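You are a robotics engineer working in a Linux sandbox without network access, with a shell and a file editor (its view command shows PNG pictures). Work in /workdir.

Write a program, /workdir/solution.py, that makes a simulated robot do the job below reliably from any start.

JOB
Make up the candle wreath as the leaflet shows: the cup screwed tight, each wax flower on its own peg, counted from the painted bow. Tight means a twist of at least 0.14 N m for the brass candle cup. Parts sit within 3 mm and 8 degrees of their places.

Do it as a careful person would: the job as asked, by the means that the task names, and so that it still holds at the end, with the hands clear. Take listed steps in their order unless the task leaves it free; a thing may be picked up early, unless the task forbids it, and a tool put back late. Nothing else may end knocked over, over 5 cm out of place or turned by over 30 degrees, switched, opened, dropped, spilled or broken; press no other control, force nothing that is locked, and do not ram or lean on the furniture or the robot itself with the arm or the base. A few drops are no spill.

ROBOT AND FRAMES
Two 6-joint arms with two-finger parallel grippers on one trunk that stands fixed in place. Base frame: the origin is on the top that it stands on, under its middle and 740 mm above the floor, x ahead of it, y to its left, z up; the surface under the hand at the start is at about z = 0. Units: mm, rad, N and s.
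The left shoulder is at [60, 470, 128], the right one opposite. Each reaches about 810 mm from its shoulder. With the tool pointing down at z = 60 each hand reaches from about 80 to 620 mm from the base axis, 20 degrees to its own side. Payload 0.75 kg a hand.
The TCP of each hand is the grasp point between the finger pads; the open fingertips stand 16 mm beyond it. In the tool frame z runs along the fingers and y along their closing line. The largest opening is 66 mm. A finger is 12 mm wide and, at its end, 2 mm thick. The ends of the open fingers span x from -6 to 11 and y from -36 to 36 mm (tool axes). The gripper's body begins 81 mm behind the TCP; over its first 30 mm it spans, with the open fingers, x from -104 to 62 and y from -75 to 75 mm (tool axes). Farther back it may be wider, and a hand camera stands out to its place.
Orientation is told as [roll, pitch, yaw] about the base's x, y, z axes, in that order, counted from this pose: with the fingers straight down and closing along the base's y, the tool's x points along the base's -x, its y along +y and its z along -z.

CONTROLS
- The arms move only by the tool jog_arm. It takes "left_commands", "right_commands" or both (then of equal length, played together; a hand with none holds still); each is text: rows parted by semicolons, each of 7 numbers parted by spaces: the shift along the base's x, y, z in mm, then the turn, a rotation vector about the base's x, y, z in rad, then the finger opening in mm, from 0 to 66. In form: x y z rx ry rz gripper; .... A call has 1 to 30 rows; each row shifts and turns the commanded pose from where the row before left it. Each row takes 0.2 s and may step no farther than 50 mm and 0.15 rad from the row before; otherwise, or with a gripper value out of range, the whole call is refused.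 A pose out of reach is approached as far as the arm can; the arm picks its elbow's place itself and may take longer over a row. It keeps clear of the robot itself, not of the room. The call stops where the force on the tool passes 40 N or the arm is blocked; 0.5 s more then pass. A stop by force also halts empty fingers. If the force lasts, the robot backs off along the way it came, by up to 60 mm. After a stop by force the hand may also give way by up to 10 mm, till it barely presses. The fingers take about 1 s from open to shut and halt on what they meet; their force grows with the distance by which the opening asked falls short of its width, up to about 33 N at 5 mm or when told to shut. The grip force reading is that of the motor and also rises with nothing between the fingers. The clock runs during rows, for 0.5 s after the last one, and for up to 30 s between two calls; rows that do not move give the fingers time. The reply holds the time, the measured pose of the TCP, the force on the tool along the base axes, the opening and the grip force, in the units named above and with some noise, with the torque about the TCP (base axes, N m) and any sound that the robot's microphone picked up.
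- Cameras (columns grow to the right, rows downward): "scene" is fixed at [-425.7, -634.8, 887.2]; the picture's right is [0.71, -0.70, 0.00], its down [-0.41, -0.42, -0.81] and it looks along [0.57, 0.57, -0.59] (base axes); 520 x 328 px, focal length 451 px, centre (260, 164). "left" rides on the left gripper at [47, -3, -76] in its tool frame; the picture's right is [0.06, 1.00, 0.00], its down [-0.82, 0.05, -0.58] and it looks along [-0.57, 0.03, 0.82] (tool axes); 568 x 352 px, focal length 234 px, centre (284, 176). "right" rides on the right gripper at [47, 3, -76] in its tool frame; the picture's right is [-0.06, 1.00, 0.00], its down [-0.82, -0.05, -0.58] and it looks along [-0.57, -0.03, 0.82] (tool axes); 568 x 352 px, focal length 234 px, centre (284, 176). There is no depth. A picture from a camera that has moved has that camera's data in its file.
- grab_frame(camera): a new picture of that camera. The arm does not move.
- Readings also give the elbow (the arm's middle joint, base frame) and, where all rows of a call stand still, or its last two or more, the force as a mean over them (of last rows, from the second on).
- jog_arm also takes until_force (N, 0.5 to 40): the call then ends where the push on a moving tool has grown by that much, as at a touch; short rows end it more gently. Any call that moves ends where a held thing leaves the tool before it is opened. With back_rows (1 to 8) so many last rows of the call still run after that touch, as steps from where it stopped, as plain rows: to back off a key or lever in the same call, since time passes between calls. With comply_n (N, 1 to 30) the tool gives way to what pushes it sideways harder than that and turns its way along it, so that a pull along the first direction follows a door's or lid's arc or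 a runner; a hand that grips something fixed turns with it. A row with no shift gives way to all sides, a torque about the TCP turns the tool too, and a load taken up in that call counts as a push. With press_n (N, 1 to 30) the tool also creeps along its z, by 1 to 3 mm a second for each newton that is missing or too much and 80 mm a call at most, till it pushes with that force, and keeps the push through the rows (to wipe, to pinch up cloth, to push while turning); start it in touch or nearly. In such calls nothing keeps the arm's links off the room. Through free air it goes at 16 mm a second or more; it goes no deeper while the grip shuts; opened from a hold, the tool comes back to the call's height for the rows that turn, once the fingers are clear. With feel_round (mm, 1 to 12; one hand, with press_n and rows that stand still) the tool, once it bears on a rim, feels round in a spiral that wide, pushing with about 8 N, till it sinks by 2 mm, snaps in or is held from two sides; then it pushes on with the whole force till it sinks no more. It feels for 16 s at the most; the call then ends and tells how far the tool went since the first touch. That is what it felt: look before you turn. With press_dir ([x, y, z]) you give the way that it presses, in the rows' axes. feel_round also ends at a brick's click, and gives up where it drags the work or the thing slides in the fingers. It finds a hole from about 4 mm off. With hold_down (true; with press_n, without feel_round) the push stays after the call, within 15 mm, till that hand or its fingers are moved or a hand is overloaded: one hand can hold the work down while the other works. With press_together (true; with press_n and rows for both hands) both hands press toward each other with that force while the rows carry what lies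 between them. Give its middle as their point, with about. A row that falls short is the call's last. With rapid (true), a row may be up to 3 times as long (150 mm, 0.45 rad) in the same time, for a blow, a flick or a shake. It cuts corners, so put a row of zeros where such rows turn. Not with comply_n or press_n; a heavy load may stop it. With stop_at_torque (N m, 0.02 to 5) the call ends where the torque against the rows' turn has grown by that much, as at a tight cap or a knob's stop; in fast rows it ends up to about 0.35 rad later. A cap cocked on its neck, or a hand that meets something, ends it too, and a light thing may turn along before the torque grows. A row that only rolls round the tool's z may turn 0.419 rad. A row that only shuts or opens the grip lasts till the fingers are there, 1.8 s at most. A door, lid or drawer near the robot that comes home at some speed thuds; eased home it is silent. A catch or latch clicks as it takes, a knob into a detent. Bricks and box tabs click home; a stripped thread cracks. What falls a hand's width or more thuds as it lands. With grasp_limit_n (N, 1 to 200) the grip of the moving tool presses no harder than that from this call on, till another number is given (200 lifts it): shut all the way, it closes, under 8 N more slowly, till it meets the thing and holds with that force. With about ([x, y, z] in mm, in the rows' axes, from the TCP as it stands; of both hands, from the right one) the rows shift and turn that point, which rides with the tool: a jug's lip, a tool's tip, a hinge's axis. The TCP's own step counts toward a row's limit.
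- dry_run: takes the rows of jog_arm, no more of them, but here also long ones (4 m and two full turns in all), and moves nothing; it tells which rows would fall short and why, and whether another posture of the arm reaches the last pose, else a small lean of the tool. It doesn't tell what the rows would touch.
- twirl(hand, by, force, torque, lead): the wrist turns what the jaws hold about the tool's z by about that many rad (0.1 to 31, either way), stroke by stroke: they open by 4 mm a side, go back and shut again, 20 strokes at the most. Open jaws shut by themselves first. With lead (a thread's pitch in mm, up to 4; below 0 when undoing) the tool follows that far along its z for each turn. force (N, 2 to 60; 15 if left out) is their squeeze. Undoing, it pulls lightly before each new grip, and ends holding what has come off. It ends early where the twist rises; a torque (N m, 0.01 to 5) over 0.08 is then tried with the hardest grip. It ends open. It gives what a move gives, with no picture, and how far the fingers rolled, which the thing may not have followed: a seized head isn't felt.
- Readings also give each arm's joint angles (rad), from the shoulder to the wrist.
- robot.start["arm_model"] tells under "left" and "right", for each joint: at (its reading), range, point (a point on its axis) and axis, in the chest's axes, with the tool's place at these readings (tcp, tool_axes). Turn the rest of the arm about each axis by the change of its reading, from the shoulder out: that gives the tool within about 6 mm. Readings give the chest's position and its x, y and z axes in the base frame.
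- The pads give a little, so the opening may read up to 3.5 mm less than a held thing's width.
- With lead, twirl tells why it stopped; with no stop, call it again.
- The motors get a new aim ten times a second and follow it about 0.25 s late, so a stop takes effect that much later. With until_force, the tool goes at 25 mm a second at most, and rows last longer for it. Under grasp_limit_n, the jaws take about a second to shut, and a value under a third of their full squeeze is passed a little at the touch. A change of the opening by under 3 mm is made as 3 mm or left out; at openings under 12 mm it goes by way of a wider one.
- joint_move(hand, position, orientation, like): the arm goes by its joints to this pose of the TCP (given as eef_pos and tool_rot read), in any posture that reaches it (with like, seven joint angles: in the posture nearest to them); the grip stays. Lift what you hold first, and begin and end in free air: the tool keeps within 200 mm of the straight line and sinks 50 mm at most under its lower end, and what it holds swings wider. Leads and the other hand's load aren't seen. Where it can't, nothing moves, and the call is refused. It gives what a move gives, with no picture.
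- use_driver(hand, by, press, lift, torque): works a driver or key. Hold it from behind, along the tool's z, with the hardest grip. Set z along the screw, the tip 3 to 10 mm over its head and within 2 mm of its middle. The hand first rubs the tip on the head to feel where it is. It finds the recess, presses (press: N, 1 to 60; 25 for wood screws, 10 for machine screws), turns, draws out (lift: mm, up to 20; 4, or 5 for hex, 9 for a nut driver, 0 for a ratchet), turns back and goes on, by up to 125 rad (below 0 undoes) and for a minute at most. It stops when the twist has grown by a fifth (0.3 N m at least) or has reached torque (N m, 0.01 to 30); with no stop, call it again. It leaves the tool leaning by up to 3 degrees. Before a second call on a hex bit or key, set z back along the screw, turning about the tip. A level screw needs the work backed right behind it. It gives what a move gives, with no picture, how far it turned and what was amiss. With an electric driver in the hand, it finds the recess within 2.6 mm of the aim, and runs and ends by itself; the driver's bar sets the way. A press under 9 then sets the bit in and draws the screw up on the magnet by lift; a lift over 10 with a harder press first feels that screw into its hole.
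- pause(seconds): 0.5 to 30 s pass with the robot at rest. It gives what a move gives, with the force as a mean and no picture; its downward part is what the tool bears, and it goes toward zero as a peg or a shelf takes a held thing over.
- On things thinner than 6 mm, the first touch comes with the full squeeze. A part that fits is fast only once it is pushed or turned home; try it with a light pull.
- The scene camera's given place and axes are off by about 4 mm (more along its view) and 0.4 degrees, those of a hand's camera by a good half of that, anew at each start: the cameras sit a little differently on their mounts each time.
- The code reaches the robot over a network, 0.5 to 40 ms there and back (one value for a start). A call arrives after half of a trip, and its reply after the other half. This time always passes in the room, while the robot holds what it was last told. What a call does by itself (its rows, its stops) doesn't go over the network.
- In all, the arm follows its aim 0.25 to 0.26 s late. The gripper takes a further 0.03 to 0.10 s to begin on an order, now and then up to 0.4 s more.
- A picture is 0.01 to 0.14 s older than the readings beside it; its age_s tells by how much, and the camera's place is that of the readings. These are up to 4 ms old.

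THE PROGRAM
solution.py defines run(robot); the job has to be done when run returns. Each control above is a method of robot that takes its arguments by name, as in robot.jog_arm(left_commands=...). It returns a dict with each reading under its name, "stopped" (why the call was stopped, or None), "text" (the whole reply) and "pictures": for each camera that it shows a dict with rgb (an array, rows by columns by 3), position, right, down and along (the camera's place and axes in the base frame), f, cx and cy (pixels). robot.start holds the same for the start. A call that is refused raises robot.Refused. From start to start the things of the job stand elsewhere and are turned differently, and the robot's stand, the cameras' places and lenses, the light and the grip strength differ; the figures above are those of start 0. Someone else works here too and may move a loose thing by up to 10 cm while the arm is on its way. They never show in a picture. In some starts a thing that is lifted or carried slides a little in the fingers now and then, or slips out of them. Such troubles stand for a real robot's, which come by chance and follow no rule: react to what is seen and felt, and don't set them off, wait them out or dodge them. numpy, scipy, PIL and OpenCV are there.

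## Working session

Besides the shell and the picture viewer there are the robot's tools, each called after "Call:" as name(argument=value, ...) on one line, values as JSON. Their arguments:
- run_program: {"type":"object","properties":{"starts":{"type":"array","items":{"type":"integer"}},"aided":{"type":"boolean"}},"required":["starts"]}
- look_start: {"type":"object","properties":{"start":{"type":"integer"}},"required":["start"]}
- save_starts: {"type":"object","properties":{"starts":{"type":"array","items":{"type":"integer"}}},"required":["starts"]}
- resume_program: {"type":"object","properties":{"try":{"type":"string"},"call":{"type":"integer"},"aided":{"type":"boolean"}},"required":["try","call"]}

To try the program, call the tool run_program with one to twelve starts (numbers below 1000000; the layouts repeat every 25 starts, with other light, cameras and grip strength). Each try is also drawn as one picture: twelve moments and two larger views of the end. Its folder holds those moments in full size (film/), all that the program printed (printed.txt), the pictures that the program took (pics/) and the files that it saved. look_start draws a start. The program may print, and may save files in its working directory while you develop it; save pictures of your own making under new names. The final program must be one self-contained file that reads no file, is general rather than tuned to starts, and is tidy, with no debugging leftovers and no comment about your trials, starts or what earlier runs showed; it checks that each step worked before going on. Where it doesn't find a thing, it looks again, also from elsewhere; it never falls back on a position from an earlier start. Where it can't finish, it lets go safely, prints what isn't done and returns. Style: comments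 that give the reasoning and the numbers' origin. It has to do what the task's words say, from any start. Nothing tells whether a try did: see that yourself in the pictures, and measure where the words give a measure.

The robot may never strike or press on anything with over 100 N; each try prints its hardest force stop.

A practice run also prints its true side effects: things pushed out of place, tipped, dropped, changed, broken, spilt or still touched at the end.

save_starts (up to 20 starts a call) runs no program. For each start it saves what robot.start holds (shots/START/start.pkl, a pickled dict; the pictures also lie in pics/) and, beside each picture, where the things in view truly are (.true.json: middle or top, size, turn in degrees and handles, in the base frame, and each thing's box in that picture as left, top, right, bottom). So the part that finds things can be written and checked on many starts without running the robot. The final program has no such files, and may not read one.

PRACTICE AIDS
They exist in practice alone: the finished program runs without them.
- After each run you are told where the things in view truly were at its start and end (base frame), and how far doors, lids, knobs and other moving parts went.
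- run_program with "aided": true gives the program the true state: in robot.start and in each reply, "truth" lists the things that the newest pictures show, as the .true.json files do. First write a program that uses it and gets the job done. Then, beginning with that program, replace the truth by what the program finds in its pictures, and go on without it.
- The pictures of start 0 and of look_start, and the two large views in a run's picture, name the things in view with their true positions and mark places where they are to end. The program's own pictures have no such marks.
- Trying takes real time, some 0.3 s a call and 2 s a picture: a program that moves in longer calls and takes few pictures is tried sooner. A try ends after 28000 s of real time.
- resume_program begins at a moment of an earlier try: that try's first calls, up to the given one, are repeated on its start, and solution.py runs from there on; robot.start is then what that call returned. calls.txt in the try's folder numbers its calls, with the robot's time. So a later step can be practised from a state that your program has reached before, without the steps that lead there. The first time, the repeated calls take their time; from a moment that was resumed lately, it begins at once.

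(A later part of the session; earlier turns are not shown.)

Call:
run_program(starts=[412,413,414,415,416,417,418,419,420,421,423,424])

```text
start 412: the program ran to its end; ended at 1009 s after 697 calls; force stops 0; side effects: none; picture: runs/040_start412/film.png
truly, at the start (base frame, mm): wreath board middle [329.0, 12.0, 15.0], turned -95.0 degrees; wreath rose middle [123.0, -6.0, 20.0], turned -55.0 degrees; wreath peony middle [456.0, -370.0, 16.0], turned 168.0 degrees; wreath daisy middle [293.0, 371.0, 10.0], turned 12.0 degrees; wreath succulent middle [140.0, 88.0, 15.0], turned -76.0 degrees; wreath rose middle [416.0, -293.0, 20.0], turned -176.0 degrees; wreath blossom middle [143.0, 314.0, 12.0], turned 52.0 degrees; wreath peony middle [365.0, 378.0, 16.0], turned -79.0 degrees; pillar candle middle [296.0, -258.0, 39.0], turned 75.0 degrees; china drip ring middle [313.0, 253.0, 6.0], turned -53.0 degrees; brass candle cup middle [442.0, -199.0, 13.0], turned -18.0 degrees; candle wreath leaflet middle [587.0, -39.0, 133.0], turned -90.0 degrees; tall upright middle [415.0, -587.0, 107.0], turned -90.0 degrees
truly, at the end (base frame, mm): wreath board middle [329.0, 16.0, 15.0], turned -97.0 degrees; wreath rose middle [397.0, 53.0, 40.0], turned -25.0 degrees; wreath succulent middle [316.0, 92.0, 35.0], turned 68.0 degrees; wreath peony middle [345.0, -59.0, 36.0], turned -151.0 degrees; wreath daisy middle [386.0, -36.0, 30.0], turned 127.0 degrees; wreath succulent middle [406.0, 6.0, 35.0], turned 97.0 degrees; wreath rose middle [263.0, -24.0, 40.0], turned -137.0 degrees; wreath blossom middle [363.0, 85.0, 32.0], turned -81.0 degrees; wreath succulent middle [299.0, -55.0, 35.0], turned -161.0 degrees; wreath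 peony middle [275.0, 70.0, 36.0], turned -67.0 degrees; pillar candle middle [329.0, 16.0, 73.0], turned -127.0 degrees; china drip ring middle [329.0, 17.0, 52.0], turned 3.0 degrees; brass candle cup middle [329.0, 16.0, 33.0], turned 17.0 degrees; tall upright middle [415.0, -587.0, 107.0], turned -90.0 degrees; short upright middle [365.0, -587.0, 65.0], turned -90.0 degrees; tall upright middle [415.0, -643.0, 107.0], turned -90.0 degrees
The wreath is made up.

start 413: the program ran to its end; ended at 1216 s after 853 calls; force stops 0; side effects: none; picture: runs/040_start413/film.png
truly, at the start (base frame, mm): wreath board middle [357.0, 23.0, 15.0], turned -9.0 degrees; wreath rose middle [273.0, 348.0, 20.0], turned -110.0 degrees; wreath succulent middle [146.0, -12.0, 15.0], turned 40.0 degrees; wreath peony middle [472.0, -335.0, 16.0], turned -78.0 degrees; wreath daisy middle [186.0, 133.0, 10.0], turned 157.0 degrees; wreath succulent middle [305.0, 269.0, 15.0], turned -104.0 degrees; wreath rose middle [376.0, -264.0, 20.0], turned -94.0 degrees; wreath blossom middle [439.0, 258.0, 12.0], turned -150.0 degrees; wreath succulent middle [158.0, -185.0, 15.0], turned -2.0 degrees; wreath peony middle [373.0, 364.0, 16.0], turned 111.0 degrees; pillar candle middle [274.0, -310.0, 39.0], turned -25.0 degrees; china drip ring middle [136.0, 263.0, 6.0], turned -51.0 degrees; brass candle cup middle [217.0, -150.0, 13.0], turned 94.0 degrees; candle wreath leaflet middle [601.0, 2.0, 133.0], turned -89.0 degrees; tall upright middle [415.0, -587.0, 107.0], turned -90.0 degrees; short upright middle [365.0, -587.0, 65.0], turned -90.0 degrees
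truly, at the end (base frame, mm): wreath board middle [372.0, 105.0, 15.0], turned -41.0 degrees; wreath rose middle [368.0, 28.0, 40.0], turned -49.0 degrees; wreath succulent middle [413.0, 40.0, 35.0], turned 71.0 degrees; wreath peony middle [297.0, 90.0, 36.0], turned -30.0 degrees; wreath daisy middle [447.0, 123.0, 30.0], turned 124.0 degrees; wreath succulent middle [422.0, 162.0, 35.0], turned -105.0 degrees; wreath rose middle [380.0, 181.0, 40.0], turned -6.0 degrees; wreath blossom middle [334.0, 171.0, 32.0], turned -94.0 degrees; wreath succulent middle [302.0, 136.0, 35.0], turned 23.0 degrees; wreath peony middle [443.0, 75.0, 36.0], turned 176.0 degrees; pillar candle middle [372.0, 104.0, 73.0], turned 62.0 degrees; china drip ring middle [372.0, 104.0, 52.0], turned 34.0 degrees; tall upright middle [415.0, -587.0, 107.0], turned -90.0 degrees; short upright middle [365.0, -587.0, 65.0], turned -90.0 degrees; tall upright middle [415.0, -643.0, 107.0], turned -90.0 degrees; header sign middle [240.0, -600.0, 31.0], turned -90.0 degrees
The wreath is made up.

start 414: the program ran to its end; ended at 1117 s after 762 calls; force stops 0; side effects: none; picture: runs/040_start414/film.png
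truly, at the start (base frame, mm): wreath board middle [268.0, 113.0, 15.0], turned 11.0 degrees; wreath rose middle [228.0, 424.0, 20.0], turned -167.0 degrees; wreath succulent middle [486.0, 35.0, 15.0], turned -168.0 degrees; wreath peony middle [180.0, -97.0, 16.0], turned -153.0 degrees; wreath daisy middle [405.0, 536.0, 10.0], turned 94.0 degrees; wreath succulent middle [571.0, 423.0, 15.0], turned -52.0 degrees; wreath rose middle [477.0, 142.0, 20.0], turned -16.0 degrees; wreath blossom middle [224.0, 346.0, 12.0], turned 60.0 degrees; wreath succulent middle [384.0, -99.0, 15.0], turned 73.0 degrees; wreath peony middle [477.0, 261.0, 16.0], turned -88.0 degrees; pillar candle middle [318.0, -148.0, 39.0], turned -104.0 degrees; china drip ring middle [409.0, 390.0, 6.0], turned -63.0 degrees; brass candle cup middle [475.0, -162.0, 13.0], turned -88.0 degrees; candle wreath leaflet middle [638.0, 153.0, 133.0], turned -93.0 degrees; tall upright middle [465.0, -437.0, 107.0], turned -90.0 degrees; sign rest middle [290.0, -450.0, 8.0], turned -90.0 degrees
truly, at the end (base frame, mm): wreath board middle [269.0, 112.0, 15.0], turned 11.0 degrees; wreath rose middle [327.0, 61.0, 40.0], turned 151.0 degrees; wreath succulent middle [255.0, 187.0, 35.0], turned -164.0 degrees; wreath peony middle [336.0, 150.0, 36.0], turned 86.0 degrees; wreath daisy middle [301.0, 182.0, 30.0], turned 33.0 degrees; wreath succulent middle [346.0, 105.0, 35.0], turned 137.0 degrees; wreath rose middle [213.0, 165.0, 40.0], turned -41.0 degrees; wreath blossom middle [193.0, 123.0, 32.0], turned 28.0 degrees; wreath succulent middle [201.0, 77.0, 35.0], turned 15.0 degrees; wreath peony middle [235.0, 43.0, 36.0], turned -121.0 degrees; pillar candle middle [270.0,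 112.0, 73.0], turned -40.0 degrees; china drip ring middle [270.0, 112.0, 52.0], turned -114.0 degrees; brass candle cup middle [269.0, 112.0, 33.0], turned 157.0 degrees; tall upright middle [465.0, -437.0, 107.0], turned -90.0 degrees; short upright middle [415.0, -437.0, 65.0], turned -90.0 degrees; header sign middle [290.0, -450.0, 31.0], turned -90.0 degrees
The wreath is made up.

start 415: the program ran to its end; ended at 979 s after 667 calls; force stops 0; side effects: none; picture: runs/040_start415/film.png
truly, at the start (base frame, mm): wreath board middle [387.0, 48.0, 15.0], turned -84.0 degrees; wreath rose middle [431.0, 233.0, 20.0], turned -90.0 degrees; wreath succulent middle [405.0, -144.0, 15.0], turned -3.0 degrees; wreath peony middle [121.0, -183.0, 16.0], turned -14.0 degrees; wreath daisy middle [567.0, 285.0, 10.0], turned -57.0 degrees; wreath succulent middle [257.0, 267.0, 15.0], turned -117.0 degrees; wreath rose middle [228.0, -16.0, 20.0], turned 81.0 degrees; wreath blossom middle [167.0, 202.0, 12.0], turned -172.0 degrees; wreath succulent middle [105.0, -52.0, 15.0], turned -18.0 degrees; wreath peony middle [391.0, 394.0, 16.0], turned -103.0 degrees; pillar candle middle [281.0, -336.0, 39.0], turned 96.0 degrees; china drip ring middle [205.0, 64.0, 6.0], turned -20.0 degrees; brass candle cup middle [474.0, -121.0, 13.0], turned -147.0 degrees; candle wreath leaflet middle [655.0, 6.0, 133.0], turned -90.0 degrees
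truly, at the end (base frame, mm): wreath board middle [387.0, 47.0, 15.0], turned -84.0 degrees; wreath rose middle [332.0, -7.0, 40.0], turned -117.0 degrees; wreath succulent middle [374.0, -29.0, 35.0], turned -81.0 degrees; wreath peony middle [420.0, -22.0, 36.0], turned -52.0 degrees; wreath daisy middle [454.0, 9.0, 30.0], turned -87.0 degrees; wreath succulent middle [463.0, 55.0, 35.0], turned 31.0 degrees; wreath rose middle [444.0, 98.0, 40.0], turned 109.0 degrees; wreath blossom middle [404.0, 122.0, 32.0], turned -150.0 degrees; wreath succulent middle [357.0, 118.0, 35.0], turned 132.0 degrees; wreath peony middle [322.0, 87.0, 36.0], turned -146.0 degrees; pillar candle middle [387.0, 47.0, 73.0], turned -33.0 degrees; china drip ring middle [387.0, 47.0, 52.0], turned -99.0 degrees; brass candle cup middle [387.0, 47.0, 33.0], turned 82.0 degrees; tall upright middle [465.0, -587.0, 107.0], turned -90.0 degrees; header sign middle [290.0, -600.0, 31.0], turned -90.0 degrees; sign rest middle [290.0, -600.0, 8.0], turned -90.0 degrees
peony on peg 3: the peony isn't where it was
The wreath is made up.

start 416: the program ran to its end; ended at 1759 s after 1188 calls; force stops 0; side effects: none; picture: runs/040_start416/film.png
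truly, at the start (base frame, mm): wreath board middle [310.0, 10.0, 15.0], turned -90.0 degrees; wreath rose middle [145.0, 109.0, 20.0], turned 52.0 degrees; wreath succulent middle [281.0, -274.0, 15.0], turned -156.0 degrees; wreath peony middle [239.0, -196.0, 16.0], turned -81.0 degrees; wreath daisy middle [307.0, 375.0, 10.0], turned -173.0 degrees; wreath succulent middle [467.0, 155.0, 15.0], turned 10.0 degrees; wreath rose middle [425.0, -173.0, 20.0], turned 6.0 degrees; wreath blossom middle [137.0, -43.0, 12.0], turned -39.0 degrees; wreath succulent middle [74.0, -48.0, 15.0], turned -176.0 degrees; wreath peony middle [322.0, 187.0, 16.0], turned -115.0 degrees; pillar candle middle [354.0, -282.0, 39.0], turned 161.0 degrees; china drip ring middle [188.0, 359.0, 6.0], turned 66.0 degrees; brass candle cup middle [9.0, -165.0, 13.0], turned 65.0 degrees; candle wreath leaflet middle [607.0, 72.0, 133.0], turned -92.0 degrees; tall upright middle [415.0, -587.0, 107.0], turned -90.0 degrees
truly, at the end (base frame, mm): wreath board middle [311.0, 11.0, 15.0], turned -90.0 degrees; wreath rose middle [373.0, 56.0, 40.0], turned 30.0 degrees; wreath succulent middle [289.0, -63.0, 35.0], turned 178.0 degrees; wreath peony middle [336.0, -61.0, 36.0], turned -80.0 degrees; wreath daisy middle [293.0, -154.0, 10.0], turned 77.0 degrees; wreath succulent middle [388.0, 11.0, 35.0], turned -4.0 degrees; wreath rose middle [250.0, -37.0, 40.0], turned 38.0 degrees; wreath blossom middle [336.0, 83.0, 32.0], turned -52.0 degrees; wreath succulent middle [289.0, 85.0, 35.0], turned 68.0 degrees; wreath peony middle [250.0, 58.0, 36.0], turned -133.0 degrees; pillar candle middle [354.0, -282.0, 39.0], turned 161.0 degrees; china drip ring middle [188.0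, 359.0, 6.0], turned 66.0 degrees; brass candle cup middle [311.0, 11.0, 33.0], turned -156.0 degrees; tall upright middle [415.0, -587.0, 107.0], turned -90.0 degrees; short upright middle [365.0, -587.0, 65.0], turned -90.0 degrees; header sign middle [240.0, -600.0, 31.0], turned -90.0 degrees
daisy on peg 4: stopped in row 25 (left hand): the held thing left the tool; the commanded pose is now the measured one
succulent on peg 8: the succulent isn't where it was
daisy on peg 4: the board isn't where it was
daisy on peg 4: the board isn't where it was
daisy on peg 4: the board isn't where it was
daisy on peg 4: the daisy didn't go down onto its seat
daisy on peg 4: the daisy didn't go down onto its seat
daisy on peg 4: the daisy didn't go down onto its seat
daisy on peg 4: the daisy didn't go down onto its seat
Not done: daisy on peg 4; drip ring on the cup; candle in the cup

start 417: the program ran to its end; ended at 1109 s after 799 calls; force stops 0; side effects: none; picture: runs/040_start417/film.png
truly, at the start (base frame, mm): wreath board middle [335.0, 9.0, 15.0], turned -88.0 degrees; wreath rose middle [56.0, 93.0, 20.0], turned -170.0 degrees; wreath succulent middle [137.0, -36.0, 15.0], turned -154.0 degrees; wreath peony middle [134.0, -176.0, 16.0], turned 1.0 degrees; wreath daisy middle [323.0, 162.0, 10.0], turned -174.0 degrees; wreath succulent middle [499.0, 352.0, 15.0], turned -137.0 degrees; wreath rose middle [401.0, -355.0, 20.0], turned -152.0 degrees; wreath blossom middle [413.0, 220.0, 12.0], turned -153.0 degrees; wreath succulent middle [291.0, -286.0, 15.0], turned -174.0 degrees; wreath peony middle [199.0, 264.0, 16.0], turned 180.0 degrees; pillar candle middle [573.0, -276.0, 39.0], turned 46.0 degrees; brass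 candle cup middle [284.0, -146.0, 13.0], turned 166.0 degrees; candle wreath leaflet middle [603.0, -3.0, 133.0], turned -86.0 degrees; tall upright middle [415.0, -587.0, 107.0], turned -90.0 degrees; short upright middle [365.0, -587.0, 65.0], turned -90.0 degrees; header sign middle [240.0, -600.0, 31.0], turned -90.0 degrees
truly, at the end (base frame, mm): wreath board middle [337.0, 11.0, 15.0], turned -88.0 degrees; wreath rose middle [398.0, 58.0, 40.0], turned -55.0 degrees; wreath succulent middle [317.0, -63.0, 35.0], turned 111.0 degrees; wreath peony middle [365.0, -60.0, 36.0], turned -23.0 degrees; wreath daisy middle [401.0, -31.0, 30.0], turned -27.0 degrees; wreath succulent middle [312.0, 85.0, 35.0], turned -108.0 degrees; wreath rose middle [278.0, -38.0, 40.0], turned -108.0 degrees; wreath blossom middle [359.0, 85.0, 32.0], turned -171.0 degrees; wreath succulent middle [414.0, 15.0, 35.0], turned 52.0 degrees; wreath peony middle [275.0, 56.0, 36.0], turned 172.0 degrees; pillar candle middle [337.0, 12.0, 73.0], turned 46.0 degrees; china drip ring middle [337.0, 12.0, 52.0], turned -123.0 degrees; brass candle cup middle [337.0, 11.0, 33.0], turned -89.0 degrees; tall upright middle [415.0, -587.0, 107.0], turned -90.0 degrees; short upright middle [365.0, -587.0, 65.0], turned -90.0 degrees; tall upright middle [415.0, -643.0, 107.0], turned -90.0 degrees
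succulent on peg 5: the succulent isn't where it was
succulent on peg 5: the board isn't to be found
drip ring on the cup: the board isn't to be found
drip ring on the cup: the drip ring didn't go down onto its seat
The wreath is made up.

start 418: the program ran to its end; ended at 1046 s after 730 calls; force stops 0; side effects: none; picture: runs/040_start418/film.png
truly, at the start (base frame, mm): wreath board middle [310.0, -46.0, 15.0], turned 8.0 degrees; wreath rose middle [334.0, 297.0, 20.0], turned -5.0 degrees; wreath succulent middle [234.0, -229.0, 15.0], turned 44.0 degrees; wreath peony middle [138.0, -194.0, 16.0], turned -128.0 degrees; wreath daisy middle [474.0, 318.0, 10.0], turned -4.0 degrees; wreath rose middle [354.0, -229.0, 20.0], turned 94.0 degrees; wreath blossom middle [105.0, 281.0, 12.0], turned 126.0 degrees; wreath succulent middle [234.0, -406.0, 15.0], turned -144.0 degrees; wreath peony middle [395.0, 127.0, 16.0], turned 16.0 degrees; pillar candle middle [133.0, 30.0, 39.0], turned 53.0 degrees; china drip ring middle [301.0, 165.0, 6.0], turned -106.0 degrees; brass candle cup middle [148.0, -347.0, 13.0], turned -130.0 degrees; candle wreath leaflet middle [580.0, 8.0, 133.0], turned -95.0 degrees; tall upright middle [415.0, -587.0, 107.0], turned -90.0 degrees; short upright middle [365.0, -587.0, 65.0], turned -90.0 degrees; header sign middle [240.0, -600.0, 31.0], turned -90.0 degrees
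truly, at the end (base frame, mm): wreath board middle [311.0, -44.0, 15.0], turned 7.0 degrees; wreath rose middle [366.0, -98.0, 40.0], turned -114.0 degrees; wreath succulent middle [387.0, -56.0, 35.0], turned 110.0 degrees; wreath peony middle [380.0, -10.0, 36.0], turned -148.0 degrees; wreath daisy middle [347.0, 24.0, 30.0], turned -41.0 degrees; wreath succulent middle [301.0, 33.0, 35.0], turned -35.0 degrees; wreath rose middle [259.0, 12.0, 40.0], turned 75.0 degrees; wreath blossom middle [236.0, -29.0, 32.0], turned -95.0 degrees; wreath succulent middle [241.0, -75.0, 35.0], turned -99.0 degrees; wreath peony middle [272.0, -110.0, 36.0], turned -105.0 degrees; pillar candle middle [311.0, -44.0, 73.0], turned 30.0 degrees; china drip ring middle [311.0, -44.0, 52.0], turned 92.0 degrees; brass candle cup middle [311.0, -44.0, 33.0], turned 4.0 degrees; tall upright middle [415.0, -587.0, 107.0], turned -90.0 degrees; short upright middle [365.0, -587.0, 65.0], turned -90.0 degrees; tall upright middle [415.0, -643.0, 107.0], turned -90.0 degrees
The wreath is made up.

start 419: the program ran to its end; ended at 985 s after 683 calls; force stops 0; side effects: none; picture: runs/040_start419/film.png
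truly, at the start (base frame, mm): wreath board middle [281.0, 37.0, 15.0], turned 5.0 degrees; wreath rose middle [122.0, 108.0, 20.0], turned 41.0 degrees; wreath succulent middle [319.0, -409.0, 15.0], turned 119.0 degrees; wreath peony middle [109.0, -229.0, 16.0], turned -59.0 degrees; wreath daisy middle [270.0, 319.0, 10.0], turned 115.0 degrees; wreath succulent middle [103.0, 282.0, 15.0], turned -157.0 degrees; wreath rose middle [313.0, -231.0, 20.0], turned -85.0 degrees; wreath blossom middle [457.0, 165.0, 12.0], turned 40.0 degrees; wreath succulent middle [231.0, -242.0, 15.0], turned -42.0 degrees; wreath peony middle [342.0, 196.0, 16.0], turned -177.0 degrees; pillar candle middle [311.0, -143.0, 39.0], turned -74.0 degrees; china drip ring middle [472.0, 326.0, 6.0], turned 85.0 degrees; brass candle cup middle [236.0, -405.0, 13.0], turned 6.0 degrees; tall upright middle [415.0, -587.0, 107.0], turned -90.0 degrees; short upright middle [365.0, -587.0, 65.0], turned -90.0 degrees; tall upright middle [415.0, -643.0, 107.0], turned -90.0 degrees
truly, at the end (base frame, mm): wreath board middle [283.0, 38.0, 15.0], turned 5.0 degrees; wreath rose middle [232.0, 96.0, 40.0], turned -12.0 degrees; wreath succulent middle [211.0, 9.0, 35.0], turned 176.0 degrees; wreath peony middle [241.0, -27.0, 36.0], turned -41.0 degrees; wreath daisy middle [321.0, 104.0, 30.0], turned 98.0 degrees; wreath succulent middle [276.0, 114.0, 35.0], turned -114.0 degrees; wreath rose middle [335.0, -19.0, 40.0], turned -70.0 degrees; wreath blossom middle [208.0, 56.0, 32.0], turned 6.0 degrees; wreath succulent middle [358.0, 23.0, 35.0], turned 174.0 degrees; wreath peony middle [353.0, 69.0, 36.0], turned 176.0 degrees; pillar candle middle [282.0, 38.0, 73.0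], turned 72.0 degrees; china drip ring middle [282.0, 37.0, 52.0], turned 41.0 degrees; brass candle cup middle [283.0, 38.0, 33.0], turned -159.0 degrees; tall upright middle [415.0, -587.0, 107.0], turned -90.0 degrees; short upright middle [365.0, -587.0, 65.0], turned -90.0 degrees; tall upright middle [415.0, -643.0, 107.0], turned -90.0 degrees
The wreath is made up.

start 420: the program ran to its end; ended at 1240 s after 871 calls; force stops 0; side effects: none; picture: runs/040_start420/film.png
truly, at the start (base frame, mm): wreath board middle [381.0, 92.0, 15.0], turned 94.0 degrees; wreath rose middle [141.0, 302.0, 20.0], turned -25.0 degrees; wreath succulent middle [186.0, 127.0, 15.0], turned -58.0 degrees; wreath peony middle [271.0, -74.0, 16.0], turned -163.0 degrees; wreath daisy middle [593.0, 305.0, 10.0], turned -59.0 degrees; wreath succulent middle [310.0, 253.0, 15.0], turned 27.0 degrees; wreath rose middle [133.0, -285.0, 20.0], turned -78.0 degrees; wreath blossom middle [376.0, 301.0, 12.0], turned -152.0 degrees; wreath succulent middle [362.0, -140.0, 15.0], turned -114.0 degrees; wreath peony middle [393.0, 376.0, 16.0], turned 26.0 degrees; pillar candle middle [434.0, -197.0, 39.0], turned 154.0 degrees; china drip ring middle [290.0, 373.0, 6.0], turned -164.0 degrees; brass candle cup middle [456.0, -123.0, 13.0], turned -38.0 degrees; candle wreath leaflet middle [643.0, 15.0, 133.0], turned -89.0 degrees
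truly, at the end (base frame, mm): wreath board middle [382.0, 91.0, 15.0], turned 94.0 degrees; wreath rose middle [323.0, 42.0, 40.0], turned -140.0 degrees; wreath succulent middle [305.0, 86.0, 35.0], turned -46.0 degrees; wreath peony middle [352.0, 163.0, 36.0], turned 64.0 degrees; wreath daisy middle [316.0, 131.0, 30.0], turned -113.0 degrees; wreath succulent middle [409.0, 19.0, 35.0], turned 132.0 degrees; wreath rose middle [439.0, 143.0, 40.0], turned -19.0 degrees; wreath blossom middle [363.0, 17.0, 32.0], turned -95.0 degrees; wreath succulent middle [399.0, 167.0, 35.0], turned -38.0 degrees; wreath peony middle [446.0, 48.0, 36.0], turned -6.0 degrees; pillar candle middle [382.0, 92.0, 73.0], turned -121.0 degrees; china drip ring middle [383.0, 92.0, 52.0], turned 168.0 degrees; tall upright middle [465.0, -537.0, 107.0], turned -90.0 degrees; short upright middle [415.0, -537.0, 65.0], turned -90.0 degrees; header sign middle [290.0, -550.0, 31.0], turned -90.0 degrees; tall upright middle [465.0, -593.0, 107.0], turned -90.0 degrees
cup on the stud: the cup isn't where it was
The wreath is made up.

start 421: the program ran to its end; ended at 1048 s after 703 calls; force stops 0; side effects: none; picture: runs/040_start421/film.png
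truly, at the start (base frame, mm): wreath board middle [260.0, 10.0, 15.0], turned -90.0 degrees; wreath rose middle [81.0, 193.0, 20.0], turned 165.0 degrees; wreath succulent middle [49.0, -268.0, 15.0], turned 12.0 degrees; wreath daisy middle [265.0, 219.0, 10.0], turned -130.0 degrees; wreath succulent middle [328.0, 199.0, 15.0], turned 177.0 degrees; wreath rose middle [458.0, -312.0, 20.0], turned 65.0 degrees; wreath succulent middle [87.0, -55.0, 15.0], turned -30.0 degrees; wreath peony middle [407.0, 76.0, 16.0], turned -8.0 degrees; pillar candle middle [116.0, -337.0, 39.0], turned 23.0 degrees; china drip ring middle [374.0, 347.0, 6.0], turned 18.0 degrees; brass candle cup middle [351.0, -205.0, 13.0], turned -70.0 degrees; tall upright middle [365.0, -587.0, 107.0], turned -90.0 degrees; candle wreath leaflet middle [551.0, 12.0, 133.0], turned -88.0 degrees; short upright middle [315.0, -587.0, 65.0], turned -90.0 degrees; tall upright middle [365.0, -643.0, 107.0], turned -90.0 degrees; short upright middle [315.0, -643.0, 65.0], turned -90.0 degrees
truly, at the end (base frame, mm): wreath board middle [260.0, 9.0, 15.0], turned -90.0 degrees; wreath rose middle [322.0, 54.0, 40.0], turned 154.0 degrees; wreath succulent middle [238.0, -65.0, 35.0], turned -100.0 degrees; wreath peony middle [285.0, -63.0, 36.0], turned 87.0 degrees; wreath daisy middle [322.0, -35.0, 30.0], turned -12.0 degrees; wreath succulent middle [337.0, 9.0, 35.0], turned -122.0 degrees; wreath rose middle [199.0, -37.0, 40.0], turned 116.0 degrees; wreath blossom middle [285.0, 82.0, 32.0], turned -88.0 degrees; wreath succulent middle [238.0, 83.0, 35.0], turned 33.0 degrees; wreath peony middle [199.0, 57.0, 36.0], turned 9.0 degrees; pillar candle middle [260.0, 10.0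, 73.0], turned -62.0 degrees; china drip ring middle [261.0, 9.0, 52.0], turned -30.0 degrees; brass candle cup middle [260.0, 9.0, 33.0], turned 119.0 degrees; tall upright middle [365.0, -587.0, 107.0], turned -90.0 degrees; short upright middle [315.0, -587.0, 65.0], turned -90.0 degrees; tall upright middle [365.0, -643.0, 107.0], turned -90.0 degrees
The wreath is made up.

start 423: the program ran to its end; ended at 1073 s after 740 calls; force stops 0; side effects: none; picture: runs/040_start423/film.png
truly, at the start (base frame, mm): wreath board middle [360.0, 60.0, 15.0], turned -90.0 degrees; wreath rose middle [291.0, 244.0, 20.0], turned 2.0 degrees; wreath succulent middle [326.0, -90.0, 15.0], turned -80.0 degrees; wreath peony middle [377.0, -312.0, 16.0], turned -49.0 degrees; wreath daisy middle [192.0, 379.0, 10.0], turned -116.0 degrees; wreath succulent middle [261.0, 339.0, 15.0], turned -48.0 degrees; wreath rose middle [383.0, -210.0, 20.0], turned -44.0 degrees; wreath blossom middle [185.0, 148.0, 12.0], turned -61.0 degrees; wreath succulent middle [179.0, 12.0, 15.0], turned 133.0 degrees; wreath peony middle [342.0, 316.0, 16.0], turned -68.0 degrees; pillar candle middle [237.0, -132.0, 39.0], turned 33.0 degrees; china drip ring middle [446.0, 279.0, 6.0], turned 33.0 degrees; brass candle cup middle [136.0, -296.0, 13.0], turned -122.0 degrees; candle wreath leaflet middle [633.0, -35.0, 133.0], turned -88.0 degrees; tall upright middle [465.0, -537.0, 107.0], turned -90.0 degrees; short upright middle [415.0, -537.0, 65.0], turned -90.0 degrees
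truly, at the end (base frame, mm): wreath board middle [360.0, 59.0, 15.0], turned -90.0 degrees; wreath rose middle [299.0, 12.0, 40.0], turned 18.0 degrees; wreath succulent middle [338.0, -15.0, 35.0], turned -144.0 degrees; wreath peony middle [385.0, -13.0, 36.0], turned -21.0 degrees; wreath daisy middle [422.0, 15.0, 30.0], turned 101.0 degrees; wreath succulent middle [338.0, 133.0, 35.0], turned -48.0 degrees; wreath rose middle [422.0, 104.0, 40.0], turned 29.0 degrees; wreath blossom middle [385.0, 132.0, 32.0], turned -38.0 degrees; wreath succulent middle [437.0, 59.0, 35.0], turned -109.0 degrees; wreath peony middle [299.0, 107.0, 36.0], turned -39.0 degrees; pillar candle middle [360.0, 60.0, 73.0], turned -124.0 degrees; china drip ring middle [360.0, 60.0, 52.0], turned 45.0 degrees; tall upright middle [465.0, -537.0, 107.0], turned -90.0 degrees; short upright middle [415.0, -537.0, 65.0], turned -90.0 degrees; header sign middle [290.0, -550.0, 31.0], turned -90.0 degrees; tall upright middle [465.0, -593.0, 107.0], turned -90.0 degrees
The wreath is made up.

start 424: the program ran to its end; ended at 1019 s after 702 calls; force stops 0; side effects: none; picture: runs/040_start424/film.png
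truly, at the start (base frame, mm): wreath board middle [242.0, 19.0, 15.0], turned -95.0 degrees; wreath rose middle [405.0, 180.0, 20.0], turned 56.0 degrees; wreath succulent middle [4.0, -137.0, 15.0], turned -72.0 degrees; wreath peony middle [476.0, -299.0, 16.0], turned -117.0 degrees; wreath daisy middle [351.0, 376.0, 10.0], turned 175.0 degrees; wreath succulent middle [33.0, 165.0, 15.0], turned -23.0 degrees; wreath rose middle [231.0, -223.0, 20.0], turned -23.0 degrees; wreath blossom middle [151.0, 194.0, 12.0], turned -155.0 degrees; wreath succulent middle [243.0, -161.0, 15.0], turned 5.0 degrees; wreath peony middle [194.0, 341.0, 16.0], turned -39.0 degrees; pillar candle middle [173.0, -311.0, 39.0], turned 107.0 degrees; china drip ring middle [440.0, 334.0, 6.0], turned -63.0 degrees; brass candle cup middle [392.0, -202.0, 13.0], turned 109.0 degrees; candle wreath leaflet middle [565.0, -2.0, 133.0], turned -91.0 degrees; tall upright middle [365.0, -537.0, 107.0], turned -90.0 degrees; short upright middle [315.0, -537.0, 65.0], turned -90.0 degrees
truly, at the end (base frame, mm): wreath board middle [240.0, 21.0, 15.0], turned -95.0 degrees; wreath rose middle [307.0, 59.0, 40.0], turned 38.0 degrees; wreath succulent middle [225.0, 96.0, 35.0], turned 98.0 degrees; wreath peony middle [258.0, -54.0, 36.0], turned -63.0 degrees; wreath daisy middle [298.0, -30.0, 30.0], turned 98.0 degrees; wreath succulent middle [316.0, 13.0, 35.0], turned 69.0 degrees; wreath rose middle [175.0, -21.0, 40.0], turned -2.0 degrees; wreath blossom middle [272.0, 90.0, 32.0], turned -141.0 degrees; wreath succulent middle [211.0, -51.0, 35.0], turned 103.0 degrees; wreath peony middle [184.0, 73.0, 36.0], turned -67.0 degrees; pillar candle middle [240.0,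 20.0, 73.0], turned -151.0 degrees; china drip ring middle [240.0, 20.0, 52.0], turned -111.0 degrees; brass candle cup middle [240.0, 21.0, 33.0], turned -59.0 degrees; tall upright middle [365.0, -537.0, 107.0], turned -90.0 degrees; short upright middle [315.0, -537.0, 65.0], turned -90.0 degrees; tall upright middle [365.0, -593.0, 107.0], turned -90.0 degrees
cup on the stud: stopped in row 7 (right hand): the held thing left the tool; the commanded pose is now the measured one
The wreath is made up.
```

```bash
cd /workdir; ls runs/040_start416 runs/040_start416/pics | head -120; cat runs/040_start416/printed.txt; echo; cat runs/040_start417/printed.txt; wc -l src/*.py solution.py; cmp solution.py old/final_a.py
```

```text
runs/040_start416:
calls.txt
film
film.png
pics
printed.txt
solution.py

runs/040_start416/pics:
000_left.json
000_left.png
000_right.json
000_right.png
000_scene.json
000_scene.png
004_scene.json
004_scene.png
009_left.json
009_left.png
011_left.json
011_left.png
014_left.json
014_left.png
017_left.json
017_left.png
019_left.json
019_left.png
026_right.json
026_right.png
028_right.json
028_right.png
031_right.json
031_right.png
033_right.json
033_right.png
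036_right.json
036_right.png
038_right.json
038_right.png
043_left.json
043_left.png
048_right.json
048_right.png
051_right.json
051_right.png
072_right.json
072_right.png
075_right.json
075_right.png
079_right.json
079_right.png
100_right.json
100_right.png
1012_right.json
1012_right.png
1014_right.json
1014_right.png
1031_right.json
1031_right.png
1033_right.json
1033_right.png
1035_right.json
1035_right.png
1051_right.json
1051_right.png
1066_right.json
1066_right.png
1081_right.json
1081_right.png
1094_right.json
1094_right.png
1114_left.json
1114_left.png
1120_right.json
1120_right.png
1137_right.json
1137_right.png
1139_right.json
1139_right.png
1156_right.json
1156_right.png
1158_right.json
1158_right.png
1160_right.json
1160_right.png
1174_right.json
1174_right.png
1190_right.json
1190_right.png
1206_right.json
1206_right.png
120_right.json
120_right.png
1223_right.json
1223_right.png
1238_right.json
1238_right.png
140_right.json
140_right.png
159_right.json
159_right.png
181_right.json
181_right.png
203_right.json
203_right.png
208_left.json
208_left.png
210_left.json
210_left.png
223_left.json
223_left.png
225_left.json
225_left.png
227_left.json
227_left.png
242_left.json
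242_left.png
244_left.json
244_left.png
246_left.json
daisy on peg 4: stopped in row 25 (left hand): the held thing left the tool; the commanded pose is now the measured one
succulent on peg 8: the succulent isn't where it was
daisy on peg 4: the board isn't where it was
daisy on peg 4: the board isn't where it was
daisy on peg 4: the board isn't where it was
daisy on peg 4: the daisy didn't go down onto its seat
daisy on peg 4: the daisy didn't go down onto its seat
daisy on peg 4: the daisy didn't go down onto its seat
daisy on peg 4: the daisy didn't go down onto its seat
Not done: daisy on peg 4; drip ring on the cup; candle in the cup

succulent on peg 5: the succulent isn't where it was
succulent on peg 5: the board isn't to be found
drip ring on the cup: the board isn't to be found
drip ring on the cup: the drip ring didn't go down onto its seat
The wreath is made up.
   151 src/a_geom.py
   135 src/b_things.py
   122 src/c_view.py
   257 src/d_find.py
   283 src/e_arm.py
    69 src/f_plan.py
   229 src/g_job.py
   372 src/h_work.py
  1618 solution.py
  3236 total
```

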